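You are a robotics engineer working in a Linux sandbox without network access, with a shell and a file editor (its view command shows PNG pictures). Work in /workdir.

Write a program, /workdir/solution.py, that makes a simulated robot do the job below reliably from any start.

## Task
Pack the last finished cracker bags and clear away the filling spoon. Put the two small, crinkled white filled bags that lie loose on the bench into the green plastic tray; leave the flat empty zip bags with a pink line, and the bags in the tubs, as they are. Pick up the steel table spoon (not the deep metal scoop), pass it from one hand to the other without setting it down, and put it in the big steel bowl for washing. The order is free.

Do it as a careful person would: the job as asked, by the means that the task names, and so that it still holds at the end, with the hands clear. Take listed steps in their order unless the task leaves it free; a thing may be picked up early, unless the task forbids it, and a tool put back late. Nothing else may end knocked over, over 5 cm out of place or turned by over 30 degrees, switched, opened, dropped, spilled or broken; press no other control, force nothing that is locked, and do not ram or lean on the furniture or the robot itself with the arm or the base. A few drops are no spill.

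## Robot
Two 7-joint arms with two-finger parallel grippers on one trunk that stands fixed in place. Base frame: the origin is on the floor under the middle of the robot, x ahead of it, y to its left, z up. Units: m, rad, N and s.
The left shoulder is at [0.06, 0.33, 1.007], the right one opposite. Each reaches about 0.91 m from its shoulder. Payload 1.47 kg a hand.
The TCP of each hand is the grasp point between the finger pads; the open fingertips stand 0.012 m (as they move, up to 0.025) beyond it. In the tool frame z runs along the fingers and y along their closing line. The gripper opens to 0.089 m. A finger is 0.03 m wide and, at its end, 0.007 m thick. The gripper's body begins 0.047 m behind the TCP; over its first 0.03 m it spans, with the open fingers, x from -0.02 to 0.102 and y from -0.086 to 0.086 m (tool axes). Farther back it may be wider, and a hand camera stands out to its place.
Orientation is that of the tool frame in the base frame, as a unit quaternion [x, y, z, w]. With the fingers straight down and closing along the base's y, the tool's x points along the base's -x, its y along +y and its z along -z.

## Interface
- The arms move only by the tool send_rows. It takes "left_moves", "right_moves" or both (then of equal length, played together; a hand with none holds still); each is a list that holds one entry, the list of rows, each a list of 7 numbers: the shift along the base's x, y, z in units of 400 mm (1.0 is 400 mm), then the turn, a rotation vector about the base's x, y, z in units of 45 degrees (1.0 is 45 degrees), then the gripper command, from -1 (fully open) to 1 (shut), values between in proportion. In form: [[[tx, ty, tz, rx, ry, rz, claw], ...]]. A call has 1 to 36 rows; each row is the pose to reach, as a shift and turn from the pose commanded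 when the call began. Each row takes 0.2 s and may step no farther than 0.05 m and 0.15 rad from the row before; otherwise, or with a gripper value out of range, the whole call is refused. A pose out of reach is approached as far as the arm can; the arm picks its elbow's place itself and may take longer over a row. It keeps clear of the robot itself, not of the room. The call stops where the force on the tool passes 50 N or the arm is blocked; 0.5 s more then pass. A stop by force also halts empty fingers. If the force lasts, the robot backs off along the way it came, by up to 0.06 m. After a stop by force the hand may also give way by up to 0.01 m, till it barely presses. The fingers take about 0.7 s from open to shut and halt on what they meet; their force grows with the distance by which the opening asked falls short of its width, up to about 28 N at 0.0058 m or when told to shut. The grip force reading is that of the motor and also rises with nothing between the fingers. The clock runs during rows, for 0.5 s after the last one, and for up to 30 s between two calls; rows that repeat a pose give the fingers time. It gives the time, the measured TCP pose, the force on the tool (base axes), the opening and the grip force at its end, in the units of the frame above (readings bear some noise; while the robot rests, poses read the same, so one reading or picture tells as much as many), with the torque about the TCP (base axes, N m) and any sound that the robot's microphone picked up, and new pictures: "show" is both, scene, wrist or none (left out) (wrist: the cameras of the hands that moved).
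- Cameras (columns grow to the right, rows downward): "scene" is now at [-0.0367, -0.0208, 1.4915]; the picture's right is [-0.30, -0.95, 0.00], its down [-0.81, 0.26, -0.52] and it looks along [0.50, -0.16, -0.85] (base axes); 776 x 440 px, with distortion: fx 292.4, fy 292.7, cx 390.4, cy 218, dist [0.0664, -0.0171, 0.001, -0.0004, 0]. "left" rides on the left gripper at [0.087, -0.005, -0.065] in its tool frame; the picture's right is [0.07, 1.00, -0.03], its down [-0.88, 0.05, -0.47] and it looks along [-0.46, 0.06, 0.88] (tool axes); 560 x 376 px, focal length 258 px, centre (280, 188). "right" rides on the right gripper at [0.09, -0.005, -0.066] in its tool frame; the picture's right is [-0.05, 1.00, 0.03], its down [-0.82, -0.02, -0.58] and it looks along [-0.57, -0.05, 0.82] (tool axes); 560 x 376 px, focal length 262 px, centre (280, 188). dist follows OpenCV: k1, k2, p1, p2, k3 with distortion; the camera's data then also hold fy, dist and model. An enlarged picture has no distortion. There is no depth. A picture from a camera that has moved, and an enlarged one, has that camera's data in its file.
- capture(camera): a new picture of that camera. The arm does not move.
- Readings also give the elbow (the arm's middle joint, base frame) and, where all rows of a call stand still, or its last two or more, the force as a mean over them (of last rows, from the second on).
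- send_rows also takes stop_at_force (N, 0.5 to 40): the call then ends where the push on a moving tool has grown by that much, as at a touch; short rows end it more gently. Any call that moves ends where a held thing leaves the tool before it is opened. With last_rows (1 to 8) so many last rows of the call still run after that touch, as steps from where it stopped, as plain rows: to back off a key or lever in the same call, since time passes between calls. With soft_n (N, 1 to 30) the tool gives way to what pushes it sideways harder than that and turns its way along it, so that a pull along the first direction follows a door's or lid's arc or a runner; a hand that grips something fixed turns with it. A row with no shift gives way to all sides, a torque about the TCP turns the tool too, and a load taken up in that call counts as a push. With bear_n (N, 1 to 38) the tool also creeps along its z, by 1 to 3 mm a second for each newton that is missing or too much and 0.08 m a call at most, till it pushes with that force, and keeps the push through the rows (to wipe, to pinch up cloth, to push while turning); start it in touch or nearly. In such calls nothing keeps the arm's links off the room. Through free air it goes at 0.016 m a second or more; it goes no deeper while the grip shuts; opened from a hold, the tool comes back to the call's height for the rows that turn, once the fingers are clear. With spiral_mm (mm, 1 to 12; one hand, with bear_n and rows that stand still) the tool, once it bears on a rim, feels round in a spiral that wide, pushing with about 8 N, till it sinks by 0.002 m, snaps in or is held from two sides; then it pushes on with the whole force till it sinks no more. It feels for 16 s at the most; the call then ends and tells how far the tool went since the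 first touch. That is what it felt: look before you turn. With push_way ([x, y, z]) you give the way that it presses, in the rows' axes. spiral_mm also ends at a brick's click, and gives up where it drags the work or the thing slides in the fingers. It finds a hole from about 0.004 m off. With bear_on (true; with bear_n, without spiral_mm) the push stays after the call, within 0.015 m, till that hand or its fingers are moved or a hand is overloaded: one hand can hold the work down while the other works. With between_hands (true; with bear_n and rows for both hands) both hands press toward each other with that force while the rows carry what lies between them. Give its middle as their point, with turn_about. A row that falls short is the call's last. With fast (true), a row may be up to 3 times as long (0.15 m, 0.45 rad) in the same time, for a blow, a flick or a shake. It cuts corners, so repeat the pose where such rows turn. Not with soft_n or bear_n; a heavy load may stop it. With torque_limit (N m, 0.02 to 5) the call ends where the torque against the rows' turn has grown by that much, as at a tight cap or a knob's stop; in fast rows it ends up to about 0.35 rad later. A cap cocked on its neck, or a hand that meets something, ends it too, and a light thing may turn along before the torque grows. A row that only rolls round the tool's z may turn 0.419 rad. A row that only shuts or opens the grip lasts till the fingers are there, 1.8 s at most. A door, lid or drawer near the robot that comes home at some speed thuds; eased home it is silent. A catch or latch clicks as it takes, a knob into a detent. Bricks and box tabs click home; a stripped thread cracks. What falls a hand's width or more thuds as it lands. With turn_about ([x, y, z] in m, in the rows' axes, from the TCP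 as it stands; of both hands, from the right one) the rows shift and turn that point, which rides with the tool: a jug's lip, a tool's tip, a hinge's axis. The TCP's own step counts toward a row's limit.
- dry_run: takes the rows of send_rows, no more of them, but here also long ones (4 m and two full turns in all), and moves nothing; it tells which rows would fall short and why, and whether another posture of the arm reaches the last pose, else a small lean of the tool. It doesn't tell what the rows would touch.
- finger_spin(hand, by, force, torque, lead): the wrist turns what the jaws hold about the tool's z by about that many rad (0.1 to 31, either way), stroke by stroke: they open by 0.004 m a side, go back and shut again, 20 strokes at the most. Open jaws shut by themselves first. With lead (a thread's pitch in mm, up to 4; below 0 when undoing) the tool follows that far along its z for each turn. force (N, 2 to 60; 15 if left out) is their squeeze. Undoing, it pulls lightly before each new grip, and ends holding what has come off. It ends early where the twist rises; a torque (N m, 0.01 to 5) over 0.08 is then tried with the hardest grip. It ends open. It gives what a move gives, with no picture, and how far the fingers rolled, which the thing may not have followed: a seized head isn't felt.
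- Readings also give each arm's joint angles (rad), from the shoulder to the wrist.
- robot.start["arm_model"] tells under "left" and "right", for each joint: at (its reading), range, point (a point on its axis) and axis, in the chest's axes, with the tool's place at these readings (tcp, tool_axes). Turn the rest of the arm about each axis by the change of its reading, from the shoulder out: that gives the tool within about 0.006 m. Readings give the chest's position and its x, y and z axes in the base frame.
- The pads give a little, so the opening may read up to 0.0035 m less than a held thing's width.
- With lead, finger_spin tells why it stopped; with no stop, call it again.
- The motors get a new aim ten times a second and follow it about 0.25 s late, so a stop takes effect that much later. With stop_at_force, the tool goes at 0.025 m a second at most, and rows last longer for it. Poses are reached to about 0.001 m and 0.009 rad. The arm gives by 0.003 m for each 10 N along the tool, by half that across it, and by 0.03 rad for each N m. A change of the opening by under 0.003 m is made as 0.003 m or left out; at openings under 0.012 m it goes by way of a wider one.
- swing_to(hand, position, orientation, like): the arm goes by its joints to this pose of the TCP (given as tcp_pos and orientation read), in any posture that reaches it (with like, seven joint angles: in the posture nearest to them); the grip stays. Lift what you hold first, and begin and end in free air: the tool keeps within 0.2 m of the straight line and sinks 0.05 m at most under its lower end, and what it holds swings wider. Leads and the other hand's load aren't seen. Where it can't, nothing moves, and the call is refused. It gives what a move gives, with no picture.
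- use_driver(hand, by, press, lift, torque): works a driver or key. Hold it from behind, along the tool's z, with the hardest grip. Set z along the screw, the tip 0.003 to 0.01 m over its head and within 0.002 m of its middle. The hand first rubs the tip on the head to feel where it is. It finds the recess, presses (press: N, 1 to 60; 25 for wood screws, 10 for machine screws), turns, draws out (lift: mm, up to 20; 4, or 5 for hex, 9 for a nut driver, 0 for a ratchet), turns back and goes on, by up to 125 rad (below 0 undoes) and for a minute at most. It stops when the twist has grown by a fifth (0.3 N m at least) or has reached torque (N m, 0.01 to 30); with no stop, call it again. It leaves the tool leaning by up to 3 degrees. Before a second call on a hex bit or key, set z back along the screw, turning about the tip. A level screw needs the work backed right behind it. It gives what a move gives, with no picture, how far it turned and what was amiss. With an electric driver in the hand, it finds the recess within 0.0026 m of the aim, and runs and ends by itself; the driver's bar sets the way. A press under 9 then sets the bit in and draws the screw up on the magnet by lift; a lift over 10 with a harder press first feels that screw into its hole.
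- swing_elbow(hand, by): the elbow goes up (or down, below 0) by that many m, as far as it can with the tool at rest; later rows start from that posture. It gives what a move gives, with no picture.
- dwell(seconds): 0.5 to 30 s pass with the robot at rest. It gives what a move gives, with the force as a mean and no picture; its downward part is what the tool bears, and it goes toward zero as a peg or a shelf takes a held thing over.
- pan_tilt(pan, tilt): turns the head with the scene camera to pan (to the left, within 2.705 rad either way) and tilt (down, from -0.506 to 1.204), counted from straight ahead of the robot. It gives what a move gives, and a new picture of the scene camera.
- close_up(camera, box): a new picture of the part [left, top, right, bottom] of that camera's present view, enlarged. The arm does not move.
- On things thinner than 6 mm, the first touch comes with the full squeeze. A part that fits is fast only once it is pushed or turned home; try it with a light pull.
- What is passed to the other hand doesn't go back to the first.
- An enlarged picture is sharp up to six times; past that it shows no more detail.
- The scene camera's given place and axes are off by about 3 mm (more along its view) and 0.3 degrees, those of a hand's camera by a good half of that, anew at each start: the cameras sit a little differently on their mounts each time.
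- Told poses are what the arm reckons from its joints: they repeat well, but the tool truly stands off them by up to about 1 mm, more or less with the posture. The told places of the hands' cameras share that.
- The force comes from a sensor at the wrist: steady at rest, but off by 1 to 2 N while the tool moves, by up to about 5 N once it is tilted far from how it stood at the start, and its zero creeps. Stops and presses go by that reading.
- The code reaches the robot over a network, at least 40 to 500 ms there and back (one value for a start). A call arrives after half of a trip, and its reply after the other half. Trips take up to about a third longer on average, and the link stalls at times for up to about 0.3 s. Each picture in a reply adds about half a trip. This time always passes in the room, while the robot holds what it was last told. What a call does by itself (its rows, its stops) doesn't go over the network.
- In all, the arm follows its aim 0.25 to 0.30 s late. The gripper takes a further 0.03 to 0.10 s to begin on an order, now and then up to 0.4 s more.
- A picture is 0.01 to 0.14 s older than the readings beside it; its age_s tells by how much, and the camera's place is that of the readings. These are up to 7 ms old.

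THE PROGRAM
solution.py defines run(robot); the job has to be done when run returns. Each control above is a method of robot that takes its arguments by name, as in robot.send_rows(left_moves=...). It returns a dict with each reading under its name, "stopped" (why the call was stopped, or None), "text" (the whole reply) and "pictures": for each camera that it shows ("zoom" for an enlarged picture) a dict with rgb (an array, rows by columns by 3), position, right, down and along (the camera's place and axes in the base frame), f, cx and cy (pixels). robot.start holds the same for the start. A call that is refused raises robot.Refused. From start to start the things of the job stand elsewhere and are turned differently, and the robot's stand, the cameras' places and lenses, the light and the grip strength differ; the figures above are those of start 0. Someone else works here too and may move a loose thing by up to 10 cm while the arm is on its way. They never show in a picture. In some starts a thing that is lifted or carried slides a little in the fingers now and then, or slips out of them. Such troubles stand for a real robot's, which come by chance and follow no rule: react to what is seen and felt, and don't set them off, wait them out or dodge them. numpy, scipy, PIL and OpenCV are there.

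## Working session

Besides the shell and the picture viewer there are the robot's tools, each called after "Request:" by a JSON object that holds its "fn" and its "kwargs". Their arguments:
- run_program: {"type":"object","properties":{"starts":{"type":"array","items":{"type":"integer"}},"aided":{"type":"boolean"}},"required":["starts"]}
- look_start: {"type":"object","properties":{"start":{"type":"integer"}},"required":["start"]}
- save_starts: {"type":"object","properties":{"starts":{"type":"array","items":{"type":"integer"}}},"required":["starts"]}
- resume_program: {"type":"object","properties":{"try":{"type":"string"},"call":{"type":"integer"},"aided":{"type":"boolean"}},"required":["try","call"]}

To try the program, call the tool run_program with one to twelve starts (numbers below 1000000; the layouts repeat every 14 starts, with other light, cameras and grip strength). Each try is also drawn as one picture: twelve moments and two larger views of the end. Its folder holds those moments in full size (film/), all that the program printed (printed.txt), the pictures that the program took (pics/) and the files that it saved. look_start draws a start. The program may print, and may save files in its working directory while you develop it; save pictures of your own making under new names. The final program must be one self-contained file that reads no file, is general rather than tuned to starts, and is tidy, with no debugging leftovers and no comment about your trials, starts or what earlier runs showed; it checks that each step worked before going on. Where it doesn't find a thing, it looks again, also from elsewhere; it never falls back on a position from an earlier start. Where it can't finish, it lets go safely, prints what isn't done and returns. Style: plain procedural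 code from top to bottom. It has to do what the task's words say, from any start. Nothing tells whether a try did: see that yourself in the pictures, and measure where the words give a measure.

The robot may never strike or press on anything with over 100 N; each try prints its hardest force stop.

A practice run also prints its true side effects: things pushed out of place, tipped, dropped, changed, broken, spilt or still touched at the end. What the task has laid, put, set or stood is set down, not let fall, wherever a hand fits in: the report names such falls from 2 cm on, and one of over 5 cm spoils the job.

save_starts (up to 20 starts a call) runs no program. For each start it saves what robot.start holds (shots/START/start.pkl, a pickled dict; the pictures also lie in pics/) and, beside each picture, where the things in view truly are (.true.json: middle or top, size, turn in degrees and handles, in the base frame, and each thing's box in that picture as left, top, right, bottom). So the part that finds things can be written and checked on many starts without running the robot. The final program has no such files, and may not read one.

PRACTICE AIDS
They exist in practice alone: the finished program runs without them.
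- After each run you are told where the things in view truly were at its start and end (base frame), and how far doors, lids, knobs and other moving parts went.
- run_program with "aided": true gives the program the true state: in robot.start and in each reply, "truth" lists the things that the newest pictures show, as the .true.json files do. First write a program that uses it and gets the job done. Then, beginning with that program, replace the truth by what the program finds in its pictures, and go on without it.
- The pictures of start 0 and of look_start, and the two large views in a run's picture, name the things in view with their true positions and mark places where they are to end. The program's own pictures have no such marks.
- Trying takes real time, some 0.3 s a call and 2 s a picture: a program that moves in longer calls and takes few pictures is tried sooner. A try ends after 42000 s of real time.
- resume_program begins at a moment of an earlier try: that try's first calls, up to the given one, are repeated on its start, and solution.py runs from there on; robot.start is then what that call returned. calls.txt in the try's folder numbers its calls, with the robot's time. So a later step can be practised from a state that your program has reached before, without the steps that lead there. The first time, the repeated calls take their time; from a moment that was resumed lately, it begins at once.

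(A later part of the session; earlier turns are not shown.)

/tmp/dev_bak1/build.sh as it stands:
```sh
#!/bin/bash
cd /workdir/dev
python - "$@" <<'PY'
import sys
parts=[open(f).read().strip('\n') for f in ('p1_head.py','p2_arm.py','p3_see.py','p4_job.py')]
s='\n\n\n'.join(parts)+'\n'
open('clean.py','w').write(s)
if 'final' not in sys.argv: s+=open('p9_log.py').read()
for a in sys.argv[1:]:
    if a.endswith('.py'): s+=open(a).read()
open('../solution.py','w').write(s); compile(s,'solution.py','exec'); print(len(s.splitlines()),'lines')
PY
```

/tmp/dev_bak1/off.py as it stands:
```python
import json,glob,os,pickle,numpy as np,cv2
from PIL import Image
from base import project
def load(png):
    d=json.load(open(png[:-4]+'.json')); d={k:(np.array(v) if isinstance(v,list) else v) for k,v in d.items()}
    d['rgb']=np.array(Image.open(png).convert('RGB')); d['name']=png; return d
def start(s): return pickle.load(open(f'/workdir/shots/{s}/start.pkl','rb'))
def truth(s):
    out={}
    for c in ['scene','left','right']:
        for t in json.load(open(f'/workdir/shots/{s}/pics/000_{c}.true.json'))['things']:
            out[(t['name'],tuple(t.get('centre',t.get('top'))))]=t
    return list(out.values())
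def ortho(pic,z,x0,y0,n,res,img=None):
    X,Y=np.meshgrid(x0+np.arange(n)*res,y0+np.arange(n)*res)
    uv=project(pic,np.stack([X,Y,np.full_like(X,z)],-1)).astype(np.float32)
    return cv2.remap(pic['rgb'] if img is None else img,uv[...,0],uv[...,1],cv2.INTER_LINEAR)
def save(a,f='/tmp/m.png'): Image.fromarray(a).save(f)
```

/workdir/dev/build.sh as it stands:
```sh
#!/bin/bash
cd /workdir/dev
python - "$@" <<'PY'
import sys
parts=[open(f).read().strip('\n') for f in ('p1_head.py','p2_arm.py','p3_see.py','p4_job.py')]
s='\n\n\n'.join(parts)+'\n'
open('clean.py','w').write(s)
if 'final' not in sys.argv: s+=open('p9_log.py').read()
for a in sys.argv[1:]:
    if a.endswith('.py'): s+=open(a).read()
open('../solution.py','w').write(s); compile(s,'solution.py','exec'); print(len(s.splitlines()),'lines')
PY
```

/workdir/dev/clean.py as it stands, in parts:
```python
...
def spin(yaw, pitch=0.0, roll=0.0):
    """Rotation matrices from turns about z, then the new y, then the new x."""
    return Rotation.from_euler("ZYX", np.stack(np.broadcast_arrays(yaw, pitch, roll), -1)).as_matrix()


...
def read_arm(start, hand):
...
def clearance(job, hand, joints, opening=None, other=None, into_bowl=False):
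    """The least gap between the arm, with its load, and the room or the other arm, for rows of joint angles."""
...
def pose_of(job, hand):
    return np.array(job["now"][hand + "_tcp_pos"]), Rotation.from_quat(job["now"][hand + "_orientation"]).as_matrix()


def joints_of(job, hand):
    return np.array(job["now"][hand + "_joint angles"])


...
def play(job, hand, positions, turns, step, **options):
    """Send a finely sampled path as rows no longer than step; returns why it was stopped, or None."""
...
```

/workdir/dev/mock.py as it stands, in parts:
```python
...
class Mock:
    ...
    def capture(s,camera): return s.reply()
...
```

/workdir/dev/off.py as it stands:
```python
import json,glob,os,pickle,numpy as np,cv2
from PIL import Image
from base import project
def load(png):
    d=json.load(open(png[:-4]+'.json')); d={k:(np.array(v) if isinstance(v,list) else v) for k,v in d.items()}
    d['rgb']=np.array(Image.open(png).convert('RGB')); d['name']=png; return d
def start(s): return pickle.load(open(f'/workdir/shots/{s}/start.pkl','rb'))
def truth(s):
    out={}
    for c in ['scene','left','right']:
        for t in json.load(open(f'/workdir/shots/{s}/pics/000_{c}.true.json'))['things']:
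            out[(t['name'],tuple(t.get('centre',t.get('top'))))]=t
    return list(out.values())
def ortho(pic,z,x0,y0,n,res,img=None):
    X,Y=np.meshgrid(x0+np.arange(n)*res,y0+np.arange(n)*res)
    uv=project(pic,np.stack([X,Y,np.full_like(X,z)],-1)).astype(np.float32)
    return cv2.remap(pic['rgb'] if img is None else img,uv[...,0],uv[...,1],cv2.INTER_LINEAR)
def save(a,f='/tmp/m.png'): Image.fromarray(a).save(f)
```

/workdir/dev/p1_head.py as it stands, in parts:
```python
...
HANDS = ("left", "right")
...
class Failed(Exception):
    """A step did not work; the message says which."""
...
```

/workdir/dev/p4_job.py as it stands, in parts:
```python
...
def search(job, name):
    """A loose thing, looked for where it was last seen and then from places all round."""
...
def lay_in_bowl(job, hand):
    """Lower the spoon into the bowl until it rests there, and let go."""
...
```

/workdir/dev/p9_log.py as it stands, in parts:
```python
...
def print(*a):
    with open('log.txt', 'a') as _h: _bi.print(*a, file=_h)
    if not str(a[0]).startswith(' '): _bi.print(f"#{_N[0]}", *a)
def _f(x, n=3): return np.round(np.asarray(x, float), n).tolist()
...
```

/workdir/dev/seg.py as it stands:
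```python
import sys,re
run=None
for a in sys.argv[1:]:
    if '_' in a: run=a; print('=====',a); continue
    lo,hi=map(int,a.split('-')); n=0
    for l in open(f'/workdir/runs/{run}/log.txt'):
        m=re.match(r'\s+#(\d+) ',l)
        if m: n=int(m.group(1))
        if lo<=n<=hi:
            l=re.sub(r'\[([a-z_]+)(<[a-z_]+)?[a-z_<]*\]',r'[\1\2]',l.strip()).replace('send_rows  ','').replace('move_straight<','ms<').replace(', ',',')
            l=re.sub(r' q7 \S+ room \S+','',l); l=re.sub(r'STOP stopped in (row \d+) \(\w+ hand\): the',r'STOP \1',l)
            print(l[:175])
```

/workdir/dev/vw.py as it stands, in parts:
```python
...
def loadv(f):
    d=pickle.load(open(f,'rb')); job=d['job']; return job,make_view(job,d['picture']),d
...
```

```bash
cd /workdir/dev && python seg.py 018_start66 80-113 | cut -c1-210
```

```text
===== 018_start66
#80 t=214.2 capture left [look<look_from_above]
find_loose (2.5s): ('spoon',[([0.179,0.833],48,1.33)])
#81 t=219.1 [set_grip<pick_spoon] L rows 2 p[0.224,0.8118,1.0475] w0.0403 g0.0 F[-0.6,-0.4,0.1] gap 0.135
#82 t=223.7 [travel<aim] L rows 19 p[0.1852,0.84,0.8967] w0.0403 g0.0 F[-0.3,-0.3,-0.1] gap 0.121
#83 t=223.7 capture left [look<aim]
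find_loose (1.3s): ('spoon',[([0.181,0.828],47,1.36)])
#84 t=227.0 [travel<aim] L rows 3 p[0.1858,0.834,0.8159] w0.0403 g0.1 F[-0.6,-0.3,0.1] gap 0.071
#85 t=227.0 capture left [look<aim]
find_loose (1.3s): ('spoon',[([0.182,0.83],47,1.16)])
#86 t=230.2 [ms<feel_bench] L rows 3 p[0.1879,0.8364,0.785] w0.0403 g0.1 F[-0.4,-0.6,0.0] gap 0.057
TRUTH spoon [0.189,0.752,0.738] yaw 48.0 tilt 17
#87 t=233.5 [touch<feel_bench] L rows 20 p[0.1872,0.8366,0.7533] w0.0403 g0.2 F[-0.2,-0.6,0.5] gap 0.025 STOP row 13 force on the tool changed by as much as was asked; the com
lowest_fingertip (0.0s): 0.7291
#88 t=234.5 [ms<feel_bench] L rows 1 p[0.188,0.8359,0.7556] w0.0403 g0.1 F[-0.5,-0.4,0.0] gap 0.029
#89 t=236.2 [set_grip<pick_spoon] L rows 2 p[0.188,0.8356,0.7565] w0.0 g20.8 F[-0.6,-0.5,0.0] gap 0.029
#90 t=236.2 capture left [look<look_at_neck_grip]
fit_spoon_in_fingers (0.2s): (0.18,'sag',-15,'pinch',[-0.002,0.0,0.009])
Trouble: the left hand doesn't have the spoon by its neck.
#91 t=238.4 [set_grip<back_off] L rows 2 p[0.1879,0.8356,0.7566] w0.04 g0.1 F[-0.6,-0.6,-0.1] gap 0.030
#92 t=240.4 [back_off<recover] L rows 6 p[0.1874,0.836,0.826] w0.04 g0.1 F[-0.7,-0.7,-0.1] gap 0.073
#93 t=242.8 [travel<look_from_above] L rows 7 p[0.1455,0.8015,1.0475] w0.04 g0.1 F[0.0,-0.5,-0.2] gap 0.133
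#94 t=242.8 capture left [look<look_from_above]
find_loose (2.0s): ('spoon',[([0.193,0.751],47,0.67)])
#95 t=247.6 [travel<look_from_above] L rows 7 p[0.0103,0.6154,1.0485] w0.04 g0.1 F[-0.1,-0.4,0.1] gap 0.068
#96 t=249.7 swing_to  [untwist<travel] left like [-2.1,-0.6,-0.0,2.4,0.5,1.5,-1.9] elbow 1.1991 -> 1.2729 tcp moved [-0.0005,-0.0002,0.0001] q [-1.1,-1.0,-0.7,2.5,-0.1,1.3,-1.
#97 t=249.7 capture left [look<look_from_above]
find_loose (2.2s): ('spoon',[([0.192,0.751],46,1.17)])
#98 t=253.5 [set_grip<pick_spoon] L rows 2 p[0.0101,0.6152,1.0487] w0.04 g0.1 F[-0.3,-0.4,-0.1] gap 0.053
#99 t=256.1 [travel<aim] L rows 8 p[0.1976,0.7576,0.8963] w0.04 g0.1 F[-0.5,-0.8,0.1] gap 0.143
#100 t=258.3 swing_to  [untwist<travel] left like [-1.3,0.0,-0.0,2.2,-0.0,0.9,-0.5] elbow 1.2989 -> 1.2991 tcp moved [-0.0003,0.0002,0.0003] q [-2.0,0.0,0.8,2.2,-0.0,0.9,-0.4]
#101 t=258.3 capture left [look<aim]
find_loose (1.3s): ('spoon',[([0.192,0.751],47,1.37)])
#102 t=261.5 [travel<aim] L rows 3 p[0.1983,0.757,0.8154] w0.04 g0.1 F[-0.7,-0.4,0.1] gap 0.088
#103 t=261.5 capture left [look<aim]
find_loose (1.3s): ('spoon',[([0.191,0.752],47,1.44)])
#104 t=264.8 [ms<feel_bench] L rows 3 p[0.1968,0.7578,0.785] w0.04 g0.1 F[-0.4,-0.5,0.5] gap 0.057
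#105 t=268.1 [touch<feel_bench] L rows 20 p[0.1965,0.7582,0.7534] w0.04 g0.0 F[-0.6,-0.6,0.5] gap 0.026 STOP row 13 force on the tool changed by as much as was asked; the comm
lowest_fingertip (0.0s): 0.7292
#106 t=269.1 [ms<feel_bench] L rows 1 p[0.1966,0.7582,0.7567] w0.04 g0.0 F[-0.5,-0.6,-0.3] gap 0.030
#107 t=270.8 [set_grip<pick_spoon] L rows 2 p[0.1965,0.7578,0.7555] w0.0073 g27.7 F[-0.7,-0.7,-0.1] gap 0.028
TRUTH spoon [0.19,0.752,0.738] yaw 49.0 tilt 18
#108 t=270.8 capture left [look<look_at_neck_grip]
fit_spoon_in_fingers (0.2s): (0.74,'sag',3,'pinch',[0.008,0.0,0.014])
#109 t=273.4 [ms<lift] L rows 6 p[0.1967,0.7572,0.8158] w0.0073 g28.0 F[-0.7,-0.3,-0.7] gap 0.088
TRUTH spoon [0.19,0.751,0.799] yaw 50.0 tilt 18
#110 t=274.9 [set_grip<hand_over] R rows 2 p[0.355,-0.5362,1.127] w0.0448 g0.1 F[0.0,0.2,0.1] gap 0.120
plan_handover (0.8s): (1681,np.float64(3.15))
#111 t=279.4 [travel<hand_over] L rows 20 p[0.2989,0.5366,0.8199] w0.0 g22.2 F[-0.7,-0.4,-0.2] gap 0.092 STOP row 13 held thing left the tool; the commanded pose is now the me
TRUTH spoon [0.257,0.53,0.688] yaw 89.0 tilt 80
Trouble: the left hand's move ended early (stopped in row 13 (left hand): the held thing left the tool; the commanded pose is now the measured one).
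#112 t=281.0 [set_grip<let_go] L rows 2 p[0.2988,0.5364,0.8198] w0.03 g0.1 F[-0.6,-0.6,-0.2] gap 0.091 heard=thud
TRUTH spoon [-0.262,0.828,0.023] yaw -50.0 tilt 177
#113 t=282.9 [ms<lift] L rows 5 p[0.2992,0.5363,0.8701] w0.03 g0.0 F[-0.6,-0.5,0.0] gap 0.090
```

```bash
cd /workdir/dev && python seg.py 018_start94 78-102 | cut -c1-210; grep -n "find_tubs" ../runs/018_start94/log.txt ../runs/018_start80/log.txt | cut -c1-330
```

```text
===== 018_start94
#78 t=199.1 [travel<park] R rows 27 p[0.3553,-0.5359,1.1268] w0.0113 g28.0 F[-0.1,-0.2,-0.2] gap 0.120
TRUTH spoon [0.334,-0.499,1.097] yaw 120.0 tilt 32
#79 t=200.3 [set_grip<pick_bowl] L rows 2 p[0.3549,0.5364,1.1263] w0.0499 g0.2 F[0.1,0.4,0.0] gap 0.120
#80 t=204.3 [travel<look_from_above] L rows 13 p[0.4298,0.951,1.0028] w0.0499 g0.1 F[-0.1,-0.1,-0.2] gap 0.126
#81 t=204.3 capture left [look<look_from_above]
fit_rim (0.0s): (0.38,[0.437,0.984],0.851)
find_bowl (0.1s): {'place': [0.437,0.984,0.729],'held by': None}
#82 t=208.0 [travel<pick_bowl] L rows 13 p[0.4375,0.8373,0.8993] w0.0499 g0.0 F[-1.4,-0.5,1.0] gap 0.019
#83 t=210.7 [touch<pick_bowl] L rows 27 p[0.4376,0.8473,0.8759] w0.0499 g0.1 F[0.6,0.6,0.7] gap 0.022 STOP row 11 force on the tool changed by as much as was asked; the comman
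Trouble: a finger came down on the bowl's rim.
#84 t=213.2 [back_off<recover] L rows 6 p[0.4355,0.817,0.9375] w0.0499 g0.1 F[-0.2,0.2,0.2] gap 0.016
#85 t=216.5 [travel<park] L rows 12 p[0.3552,0.5362,1.1268] w0.0499 g0.1 F[0.0,0.2,0.3] gap 0.120
#86 t=217.5 [set_grip<pick_bowl] L rows 2 p[0.3548,0.5364,1.1263] w0.0499 g0.0 F[0.0,0.2,0.3] gap 0.120
#87 t=221.5 [travel<look_from_above] L rows 13 p[0.4236,0.9581,1.0038] w0.0499 g0.1 F[0.1,0.2,0.0] gap 0.140
#88 t=221.5 capture left [look<look_from_above]
fit_rim (0.1s): (0.35,[0.437,0.981],0.851)
find_bowl (0.1s): {'place': [0.437,0.981,0.729],'held by': None}
#89 t=224.9 [travel<pick_bowl] L rows 11 p[0.4363,0.8334,0.8966] w0.0499 g0.1 F[-0.2,0.2,0.2] gap 0.020
#90 t=227.6 [touch<pick_bowl] L rows 27 p[0.4375,0.8447,0.8753] w0.0499 g0.0 F[-0.2,0.9,0.6] gap 0.021 STOP row 11 force on the tool changed by as much as was asked; the comma
Trouble: a finger came down on the bowl's rim.
#91 t=230.1 [back_off<recover] L rows 6 p[0.4359,0.8149,0.9379] w0.0499 g0.1 F[-0.2,0.4,0.1] gap 0.015
#92 t=233.5 [travel<park] L rows 12 p[0.355,0.5359,1.1265] w0.0499 g0.1 F[-0.4,0.2,0.4] gap 0.118
#93 t=234.5 [set_grip<pick_bowl] L rows 2 p[0.3551,0.5364,1.1261] w0.0499 g0.1 F[-0.4,0.2,0.3] gap 0.119
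#94 t=238.6 [travel<look_from_above] L rows 13 p[0.4225,0.9535,1.0044] w0.0499 g0.0 F[-0.2,0.3,0.0] gap 0.140
#95 t=238.6 capture left [look<look_from_above]
fit_rim (0.0s): (0.35,[0.437,0.981],0.851)
find_bowl (0.1s): {'place': [0.437,0.981,0.729],'held by': None}
#96 t=242.0 [travel<pick_bowl] L rows 11 p[0.3094,0.9083,0.8954] w0.0499 g0.1 F[0.1,0.3,-0.3] gap 0.036
#97 t=248.8 [touch<pick_bowl] L rows 27 p[0.3392,0.9262,0.8227] w0.0499 g0.0 F[-0.4,0.1,0.2] gap 0.013
#98 t=250.9 [set_grip<pick_bowl] L rows 2 p[0.34,0.9259,0.8241] w0.0185 g26.1 F[-0.2,0.3,0.1] gap 0.001
TRUTH mixing bowl [0.446,0.99,0.745] yaw -24.0 tilt None
TRUTH steel mixing bowl [0.443,0.989,0.803] yaw -24.0 tilt 3
#99 t=252.3 [ms<lift] L rows 3 p[0.3395,0.9263,0.854] w0.0185 g26.9 F[-0.5,0.2,-3.4] gap 0.117
TRUTH mixing bowl [0.447,0.991,0.776] yaw -24.0 tilt None
TRUTH steel mixing bowl [0.443,0.99,0.834] yaw -24.0 tilt 4
#100 t=256.0 [ms<bring_bowl] L rows 12 p[0.2507,1.0057,0.9238] w0.0185 g26.4 F[-0.3,0.0,-3.3] gap 0.186
TRUTH mixing bowl [0.358,1.07,0.845] yaw -24.0 tilt None
TRUTH steel mixing bowl [0.354,1.069,0.903] yaw -24.0 tilt 4
#101 t=264.0 [bring_bowl<clear_spoon] L rows 36 p[0.3229,0.5333,0.9234] w0.0209 g24.3 F[-0.4,0.1,-3.3] gap 0.095
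TRUTH mixing bowl [0.398,0.458,0.826] yaw -98.0 tilt None
TRUTH steel mixing bowl [0.405,0.456,0.884] yaw -98.0 tilt 7
#102 t=267.2 [bring_bowl<clear_spoon] L rows 13 p[0.3749,0.3597,0.9238] w0.0209 g24.2 F[-0.5,-0.4,-3.5] gap 0.054
TRUTH mixing bowl [0.424,0.267,0.826] yaw -114.0 tilt None
TRUTH steel mixing bowl [0.431,0.262,0.884] yaw -114.0 tilt 8
../runs/018_start94/log.txt:11:      find_tubs (0.7s): [{'place': [0.922, 0.523, 0.728], 'radius': 0.149, 'rim': 0.255}, {'place': [0.7, 0.745, 0.728], 'radius': 0.133, 'rim': 0.255}]
../runs/018_start94/log.txt:26:      find_tubs (0.7s): [{'place': [0.92, 0.525, 0.728], 'radius': 0.149, 'rim': 0.255}, {'place': [0.701, 0.744, 0.728], 'radius': 0.133, 'rim': 0.255}]
../runs/018_start80/log.txt:11:      find_tubs (0.8s): [{'place': [0.854, 0.493, 0.732], 'radius': 0.143, 'rim': 0.275}, {'place': [0.641, 0.721, 0.732], 'radius': 0.133, 'rim': 0.265}]
../runs/018_start80/log.txt:27:      find_tubs (0.8s): [{'place': [0.634, 0.715, 0.728], 'radius': 0.133, 'rim': 0.275}, {'place': [0.898, 0.514, 0.728], 'radius': 0.149, 'rim': 0.255}]
```

```bash
cd /workdir/runs && grep -l -E "held thing left|is not in the" */log.txt | while read f; do n=$(grep -n -m1 -E "held thing left|is not in the" $f | cut -d: -f1); echo "== $f"; head -n $((n+2)) $f | grep -E "^  #|TRUTH spoon" | tail -n 9 | grep -v capture | sed -E 's/ send_rows +//; s/<[a-z_<]*\]/]/; s/ F\[.*gap [-0-9.]+//; s/, /,/g' | cut -c1-150; done
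```

```text
== 008_start8/log.txt
  #124 t=367.3[travel] L rows 21 p[0.3547,0.5371,1.1271] w0.0405 g0.1
  #125 t=368.6[set_grip] R rows 2 p[0.355,-0.5363,1.1272] w0.0399 g0.0
  #126 t=374.8[travel] R rows 25 p[0.3487,0.0108,0.8916] w0.0399 g0.1
  #128 t=382.1[travel] R rows 22 p[0.3469,-0.0411,0.8918] w0.0399 g0.1
  #130 t=387.9[travel] R rows 14 p[0.3621,0.0981,0.8921] w0.0399 g0.2
  #132 t=394.8[travel] R rows 20 p[0.3548,-0.5367,1.127] w0.0399 g0.0
== 010_start10/log.txt
  #101 t=314.7[bring_bowl_and_lay_in] L rows 36 p[0.2327,0.8281,0.9366] w0.0139 g27.7
        TRUTH spoon [0.312,-0.515,1.099] yaw 160.0 tilt 96
  #102 t=318.4[bring_bowl_and_lay_in] L rows 12 p[0.3071,0.9747,0.9365] w0.0136 g27.9
  #103 t=321.7[move_straight] L rows 12 p[0.377,0.8767,0.8677] w0.0136 g27.7
  #104 t=325.0[touch] L rows 11 p[0.3775,0.8766,0.8357] w0.0136 g28.1
  #105 t=326.9[set_grip] L rows 2 p[0.378,0.8772,0.8362] w0.0505 g0.5
  #106 t=329.3[move_straight] L rows 7 p[0.3593,0.8457,0.9086] w0.0505 g0.0
  #107 t=331.1[set_grip] R rows 2 p[0.3556,-0.5366,1.1266] w0.04 g0.2 heard=thud
        TRUTH spoon [0.529,-0.68,0.025] yaw 131.0 tilt 28
== 010_start4/log.txt
  #66 t=197.4[touch] R rows 26 p[0.4134,-0.1037,0.7476] w0.0396 g0.1 STOP stopped in row 12 (right hand): the force on the tool changed by as much as 
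  #67 t=198.8[move_straight] R rows 1 p[0.4136,-0.1051,0.7508] w0.0396 g0.1
  #68 t=200.7[set_grip] R rows 2 p[0.4135,-0.1051,0.7506] w0.0077 g24.6
        TRUTH spoon [0.42,-0.106,0.732] yaw -180.0 tilt 3
  #69 t=203.1[move_straight] R rows 6 p[0.413,-0.1047,0.8102] w0.0077 g24.7
        TRUTH spoon [0.42,-0.105,0.791] yaw -180.0 tilt 3
  #70 t=205.0[set_grip] L rows 2 p[0.355,0.5367,1.1268] w0.0449 g0.2
  #71 t=207.4[travel] R rows 36 p[0.4142,-0.1056,0.812] w0.0 g20.0 STOP stopped in row 6 (right hand): the held thing left the tool; the commanded pos
        TRUTH spoon [0.42,-0.108,0.732] yaw 169.0 tilt 4
== 010_start8/log.txt
  #76 t=228.9[move_straight] L rows 9 p[0.3552,0.072,0.8052] w0.0452 g0.1
  #77 t=230.6[set_grip] L rows 2 p[0.3551,0.0722,0.8052] w0.0116 g27.8
        TRUTH spoon [0.356,0.014,0.804] yaw -87.0 tilt 20
  #78 t=232.3[set_grip] R rows 2 p[0.3551,0.0079,0.8226] w0.0399 g0.1
        TRUTH spoon [0.358,0.015,0.801] yaw -82.0 tilt 90
  #79 t=234.5[move_straight] R rows 6 p[0.3547,0.0073,0.8924] w0.0399 g0.0
        TRUTH spoon [0.358,0.015,0.801] yaw -82.0 tilt 91
  #80 t=236.0[set_grip] L rows 2 p[0.3545,0.072,0.805] w0.0399 g0.1
        TRUTH spoon [0.376,0.023,0.734] yaw -81.0 tilt 17
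== 015_start31/log.txt
  #65 t=181.6[move_straight] R rows 3 p[0.3582,-0.2723,0.7835] w0.0403 g0.0
  #66 t=184.9[touch] R rows 20 p[0.3586,-0.2725,0.7512] w0.0403 g0.0 STOP stopped in row 13 (right hand): the force on the tool changed by as much as 
  #67 t=185.8[move_straight] R rows 1 p[0.3585,-0.2736,0.7538] w0.0403 g0.0
  #68 t=187.4[set_grip] R rows 2 p[0.3587,-0.2726,0.7535] w0.0077 g27.6
        TRUTH spoon [0.352,-0.274,0.736] yaw 9.0 tilt 2
  #70 t=189.5[move_straight] R rows 6 p[0.3582,-0.2732,0.805] w0.0 g20.8 STOP stopped in row 6 (right hand): the held thing left the tool; the command
        TRUTH spoon [0.351,-0.274,0.736] yaw 9.0 tilt 0
== 015_start38/log.txt
  #68 t=194.0[set_grip] L rows 2 p[0.1865,0.836,0.7548] w0.0072 g27.2
        TRUTH spoon [0.179,0.829,0.738] yaw 48.0 tilt 8
  #70 t=196.8[move_straight] L rows 6 p[0.1859,0.8364,0.8155] w0.0072 g27.6
        TRUTH spoon [0.178,0.83,0.799] yaw 48.0 tilt 8
  #71 t=198.5[set_grip] R rows 2 p[0.355,-0.5362,1.1273] w0.0452 g0.0
        TRUTH spoon [0.178,0.829,0.798] yaw 48.0 tilt 8
  #72 t=200.7[travel] L rows 24 p[0.2278,0.7451,0.8296] w0.0 g22.7 STOP stopped in row 6 (left hand): the held thing left the tool; the commanded pose
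        TRUTH spoon [0.191,0.753,0.738] yaw 58.0 tilt 14
== 015_start53/log.txt
  #78 t=215.8[move_straight] L rows 3 p[0.2662,0.5983,0.7857] w0.0405 g0.1
  #79 t=219.4[touch] L rows 20 p[0.2667,0.5979,0.7541] w0.0405 g0.1 STOP stopped in row 13 (left hand): the force on the tool changed by as much as wa
  #80 t=220.5[move_straight] L rows 1 p[0.2672,0.5992,0.7563] w0.0405 g0.0
  #81 t=222.3[set_grip] L rows 2 p[0.2675,0.5988,0.7563] w0.0073 g27.9
        TRUTH spoon [0.26,0.591,0.739] yaw 49.0 tilt 2
  #83 t=224.9[move_straight] L rows 6 p[0.2672,0.599,0.8026] w0.0 g20.3 STOP stopped in row 5 (left hand): the held thing left the tool; the commanded
        TRUTH spoon [0.257,0.587,0.739] yaw 49.0 tilt 4
== 018_start43/log.txt
  #83 t=226.4[travel] R rows 17 p[0.3548,-0.5357,1.1267] w0.0401 g0.0
        TRUTH spoon [0.426,-0.018,0.79] yaw -110.0 tilt 8
  #84 t=228.5 swing_to  [untwist] right like [-0.6,-0.4,-0.0,2.0,0.0,1.6,0.4] elbow 1.273 -> 1.299 tcp moved [-0.0006,-0.0003,-0.0002] q [0.5,-0.6,-0.
        TRUTH spoon [0.426,-0.018,0.79] yaw -110.0 tilt 9
  #85 t=234.0[travel] L rows 20 p[0.6856,0.2801,0.9565] w0.0116 g27.5
        TRUTH spoon [0.695,0.264,0.899] yaw -60.0 tilt 66
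  #87 t=236.5[travel] L rows 5 p[0.8033,0.302,0.9561] w0.0 g23.1 STOP stopped in row 5 (left hand): the held thing left the tool; the commanded pose i
        TRUTH spoon [0.765,0.311,0.725] yaw -82.0 tilt 13
== 018_start66/log.txt
  #106 t=269.1[move_straight] L rows 1 p[0.1966,0.7582,0.7567] w0.04 g0.0
  #107 t=270.8[set_grip] L rows 2 p[0.1965,0.7578,0.7555] w0.0073 g27.7
        TRUTH spoon [0.19,0.752,0.738] yaw 49.0 tilt 18
  #109 t=273.4[move_straight] L rows 6 p[0.1967,0.7572,0.8158] w0.0073 g28.0
        TRUTH spoon [0.19,0.751,0.799] yaw 50.0 tilt 18
  #110 t=274.9[set_grip] R rows 2 p[0.355,-0.5362,1.127] w0.0448 g0.1
  #111 t=279.4[travel] L rows 20 p[0.2989,0.5366,0.8199] w0.0 g22.2 STOP stopped in row 13 (left hand): the held thing left the tool; the commanded po
        TRUTH spoon [0.257,0.53,0.688] yaw 89.0 tilt 80
```

View /workdir/runs/018_start43/film.png

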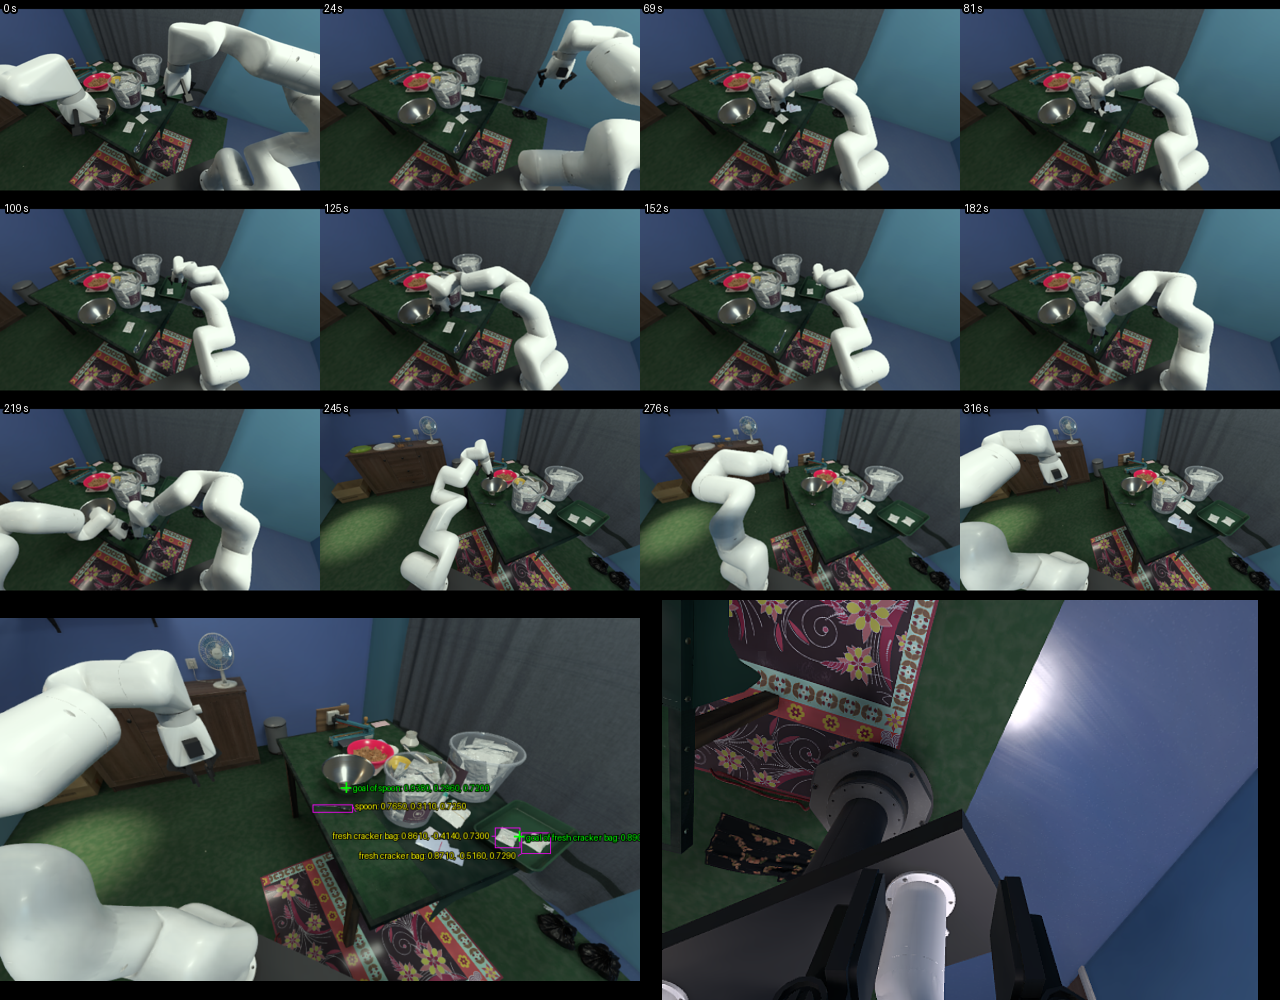

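```bash
cd /workdir/dev && python - <<'EOF'
import pickle, numpy as np
d = pickle.load(open('/workdir/runs/018_start43/v086_left.pkl','rb')); job=d['job']
keep={k:v for k,v in job.items() if k not in ('now','arms')}
open('x_dry.py','w').write(f'''

def run(robot):
    start = robot.start
    job = _pk.loads({pickle.dumps(keep, 2)!r})
    job.update({{"robot": robot, "now": dict(start), "arms": {{hand: read_arm(start, hand) for hand in HANDS}}}})
    global follow
    def follow(job, hand, route, step):
        for i in range(0, 800, 80):
            play(job, hand, route[0][i:i + 81], route[1][i:i + 81], step)
            r = robot.capture(camera='left'); p, t = pose_of(job, hand)
            s = [(x['name'][:5], x.get('centre'), x.get('yaw'), x.get('tilt'), x.get('foot_top_z')[0]) for x in r['truth'] if x['name'] in ('spoon', 'steel mixing bowl')]
            print('p', _f(p), 'model tip', _f(p + t @ job['load'][hand][-1, :3]), round(float(clearance(job, hand, joints_of(job, hand)[None])[0]), 3), s)
        raise Failed('end')
    try: lay_in_bowl(job, 'left')
    except Failed: pass
''')
EOF
./build.sh x_dry.py
```

```text
1449 lines
```

Request:
{"fn": "resume_program", "kwargs": {"try": "018_start43", "call": 84, "aided": true}}

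```text
start 43: the program ran to its end; ended at 242 s after 20 calls; force stops 0; side effects: mixing bowl was pushed out of place; spoon is still touched; picture: runs/019_start43/film.png
truly, at the start (base frame, m): fresh cracker bag middle [0.568, 0.039, 0.726], turned 59.0 degrees; green tray top [0.89, -0.469, 0.72], turned -36.0 degrees; fresh cracker bag middle [0.615, -0.069, 0.726], turned 119.0 degrees; spoon middle [0.43, -0.023, 0.725], turned 146.0 degrees; mixing bowl top [0.718, 0.225, 0.72], turned -59.0 degrees
truly, at the end (base frame, m): fresh cracker bag middle [0.871, -0.516, 0.729]; green tray top [0.89, -0.469, 0.72], turned -36.0 degrees; fresh cracker bag middle [0.861, -0.414, 0.73]; spoon middle [0.699, 0.257, 0.905], turned -59.0 degrees; mixing bowl top [0.844, 0.293, 0.72], turned -59.0 degrees; steel mixing bowl middle [0.844, 0.293, 0.778], turned -59.0 degrees; mixed cracker bag middle [0.848, 0.08, 0.904], turned -157.0 degrees; mixed cracker bag middle [0.786, 0.048, 0.882], turned -123.0 degrees; mixed cracker bag middle [0.837, 0.081, 0.847], turned -170.0 degrees; mixed cracker bag middle [0.831, 0.011, 0.904], turned -137.0 degrees; mixed cracker bag middle [0.876, 0.048, 0.91], turned 142.0 degrees; mixed cracker bag middle [0.784, 0.03, 0.817], turned -130.0 degrees; mixed cracker bag middle [0.808, -0.012, 0.914], turned 108.0 degrees; mixed cracker bag middle [0.836, 0.023, 0.836], turned 131.0 degrees; mixed cracker bag middle [0.812, 0.06, 0.766], turned -144.0 degrees; mixed cracker bag middle [0.926, 0.06, 0.883], turned 146.0 degrees
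#1 p [0.444, 0.032, 0.875] model tip [0.398, -0.097, 0.877] 0.102 [('spoon', [0.433, -0.004, 0.83], -109.0, 46, 0.755), ('steel', [0.718, 0.225, 0.778], -59.0, 0, 0.716)]
#2 p [0.456, 0.058, 0.919] model tip [0.417, -0.073, 0.918] 0.115 [('spoon', [0.448, 0.024, 0.873], -105.0, 47, 0.796), ('steel', [0.718, 0.225, 0.778], -59.0, 0, 0.716)]
#3 p [0.481, 0.111, 0.924] model tip [0.459, -0.024, 0.919] 0.108 [('spoon', [0.476, 0.077, 0.877], -99.0, 49, 0.799), ('steel', [0.718, 0.225, 0.778], -59.0, 0, 0.716)]
#4 p [0.506, 0.164, 0.93] model tip [0.502, 0.028, 0.921] 0.096 [('spoon', [0.506, 0.132, 0.882], -91.0, 51, 0.802), ('steel', [0.718, 0.225, 0.778], -59.0, 0, 0.716)]
#5 p [0.531, 0.217, 0.936] model tip [0.542, 0.081, 0.919] 0.077 [('spoon', [0.534, 0.186, 0.885], -85.0, 54, 0.803), ('steel', [0.718, 0.225, 0.778], -59.0, 0, 0.716)]
#6 p [0.574, 0.236, 0.942] model tip [0.603, 0.103, 0.922] 0.066 [('spoon', [0.58, 0.207, 0.891], -79.0, 55, 0.808), ('steel', [0.724, 0.227, 0.778], -59.0, 0, 0.716)]
#7 p [0.62, 0.253, 0.947] model tip [0.664, 0.126, 0.921] 0.06 [('spoon', [0.629, 0.227, 0.895], -70.0, 57, 0.81), ('steel', [0.774, 0.255, 0.779], -62.0, 1, 0.714)]
#8 p [0.663, 0.271, 0.955] model tip [0.723, 0.152, 0.923] 0.063 [('spoon', [0.676, 0.247, 0.903], -62.0, 58, 0.817), ('steel', [0.822, 0.281, 0.778], -62.0, 0, 0.716)]
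#9 p [0.687, 0.28, 0.956] model tip [0.753, 0.164, 0.924] 0.06 [('spoon', [0.7, 0.256, 0.905], -59.0, 57, 0.82), ('steel', [0.844, 0.293, 0.778], -59.0, 0, 0.716)]
#10 p [0.686, 0.282, 0.956] model tip [0.752, 0.166, 0.922] 0.061 [('spoon', [0.699, 0.258, 0.905], -59.0, 57, 0.82), ('steel', [0.844, 0.293, 0.778], -59.0, 0, 0.716)]
```

```bash
cd /workdir/dev && ./build.sh && cat > t9.py <<'EOF'
import numpy as np, glob, re, ast
from off import start, truth
T={}
for s in list(range(28))+[38,39,52,53]:
    for t in truth(s):
        if 'tub' in t['name'] and 'centre' in t: T.setdefault(s%14,{}).setdefault(t['name'],[]).append(t['centre'][:2]+t['size'])
for l in sorted(T): print(l,{k:(np.round(np.mean(v,0),3).tolist(), np.ptp(v,axis=0).max().round(3)) for k,v in T[l].items()})
for f in sorted(glob.glob('/workdir/runs/01[0158]*/log.txt'), key=lambda f:int(re.search(r'start(\d+)',f).group(1))%14):
    s=int(re.search(r'start(\d+)',f).group(1)); L=[l for l in open(f) if 'find_tubs' in l]
    tubs=ast.literal_eval(L[-1].split('):',1)[1].strip())
    print(s%14, s, len(tubs), [(k[:5], int(1000*min(np.linalg.norm(np.mean(v,0)[:2]-t['place'][:2]) for t in tubs))) for k,v in sorted(T.get(s%14,{}).items())], end=' | ')
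EOF
python t9.py
```

```text
1433 lines
0 14 2 [] | 0 28 2 [] | 1 15 2 [] | 1 43 2 [] | 1 29 2 [] | 2 16 2 [] | 2 30 2 [] | 3 31 2 [] | 3 17 2 [] | 4 18 2 [] | 4 4 2 [] | 5 5 2 [] | 5 19 2 [] | 6 20 1 [] | 7 21 2 [] | 7 7 2 [] | 7 49 2 [] | 8 36 2 [] | 8 8 2 [] | 8 22 2 [] | 9 23 2 [] | 9 9 2 [] | 10 66 2 [] | 10 10 2 [] | 10 94 2 [] | 10 80 2 [] | 10 66 2 [] | 10 52 2 [] | 10 108 2 [] | 10 24 2 [] | 10 38 2 [] | 11 25 2 [] | 11 53 2 [] | 11 25 2 [] | 11 67 2 [] | 11 39 2 [] | 11 95 2 [] | 11 11 2 [] | 11 81 2 [] | 12 26 2 [] | 12 12 2 [] | 13 55 2 [] | 13 27 2 [] | 13 41 2 [] | 
```

```bash
cd /workdir/dev && ls ../runs/018_start94/*.pkl | head -6; python vw.py 018_start94 0 4 6 2>&1 | tail -3; cat vw.py
```

```text
../runs/018_start94/v000_left.pkl
../runs/018_start94/v000_right.pkl
../runs/018_start94/v000_scene.pkl
../runs/018_start94/v004_left.pkl
../runs/018_start94/v006_left.pkl
../runs/018_start94/v009_left.pkl
import sys,glob,pickle,numpy as np,cv2
from PIL import Image
exec(open('/workdir/dev/clean.py').read())
def loadv(f):
    d=pickle.load(open(f,'rb')); job=d['job']; return job,make_view(job,d['picture']),d
def fn(spec):
    r,n=spec.split(':'); return glob.glob(f'/workdir/runs/{r}/v{int(n):03d}_*.pkl')[0]
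if __name__=='__main__':
    out=[]; plain='-p' in sys.argv; run=None
    for a in sys.argv[1:]:
        if a=='-p': continue
        if not a.isdigit(): run=a; continue
        job,v,d=loadv(fn(f'{run}:{a}'))
        im=v['rgb'] if plain else np.hstack([v['rgb'],(np.dstack([v['pink'],v['green'],v['white']])*255*(0.3+0.7*v['seen'][...,None])).astype(np.uint8)])
        im=cv2.resize(im,(560 if plain else 840,376 if plain else 282),interpolation=cv2.INTER_AREA).copy(); cv2.putText(im,f'{run}:{a}',(4,14),0,0.45,(255,255,0)); out.append(im)
    c=3 if plain else 2
    while len(out)%c: out.append(out[0]*0)
    Image.fromarray(np.vstack([np.hstack(out[i:i+c]) for i in range(0,len(out),c)])).save('/tmp/m.png')
```

```bash
cd /workdir/dev && cat > t9.py <<'EOF'
import numpy as np, glob, re, ast
from off import start, truth
from clean import spin
def true_tubs(s):
    tray=[t for t in truth(s%14) if t['name']=='green tray'][0]; F=spin(np.radians((tray['yaw']+90)%180-90))
    return [(np.array(tray['top'])+F@o)[:2] for o in ([-0.235,0.305,0],[0.11,0.315,0])]
if __name__=='__main__':
  for f in sorted(glob.glob('/workdir/runs/01[0158]*/log.txt'), key=lambda f:int(re.search(r'start(\d+)',f).group(1))%14):
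    s=int(re.search(r'start(\d+)',f).group(1)); L=[l for l in open(f) if 'find_tubs' in l]
    tubs=ast.literal_eval(L[-1].split('):',1)[1].strip())
    print(s%14, s, len(tubs), [int(1000*min(np.linalg.norm(v-t['place'][:2]) for t in tubs)) for v in true_tubs(s)], end=' | ')
EOF
python t9.py; python - <<'EOF'
import sys; sys.path.insert(0,'/workdir/dev')
from vw import *
out=[]
for f in ['v000_scene','v000_left','v004_left','v006_left']:
    job,v,d=loadv(f'/workdir/runs/018_start94/{f}.pkl'); out.append(cv2.resize((v['rgb']*(0.6+0.4*v['seen'][...,None])).astype(np.uint8),(600,376)))
Image.fromarray(np.vstack([np.hstack(out[:2]),np.hstack(out[2:])])).save('/tmp/m.png')
EOF
```

```text
0 14 2 [7, 28] | 0 28 2 [10, 21] | 1 15 2 [72, 17] | 1 43 2 [71, 37] | 1 29 2 [71, 21] | 2 16 2 [8, 27] | 2 30 2 [25, 28] | 3 31 2 [84, 60] | 3 17 2 [63, 34] | 4 18 2 [38, 47] | 4 4 2 [24, 38] | 5 5 2 [17, 40] | 5 19 2 [16, 25] | 6 20 1 [11, 342] | 7 21 2 [56, 15] | 7 7 2 [64, 26] | 7 49 2 [60, 9] | 8 36 2 [28, 27] | 8 8 2 [13, 20] | 8 22 2 [15, 21] | 9 23 2 [11, 35] | 9 9 2 [11, 46] | 10 66 2 [54, 37] | 10 10 2 [7, 39] | 10 94 2 [98, 52] | 10 80 2 [54, 38] | 10 66 2 [54, 37] | 10 52 2 [73, 39] | 10 108 2 [68, 46] | 10 24 2 [4, 45] | 10 38 2 [59, 41] | 11 25 2 [12, 73] | 11 53 2 [8, 33] | 11 25 2 [2, 82] | 11 67 2 [9, 34] | 11 39 2 [4, 51] | 11 95 2 [10, 19] | 11 11 2 [6, 25] | 11 81 2 [6, 46] | 12 26 2 [9, 35] | 12 12 2 [11, 17] | 13 55 2 [48, 5] | 13 27 2 [56, 23] | 13 41 2 [53, 1] | 
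```

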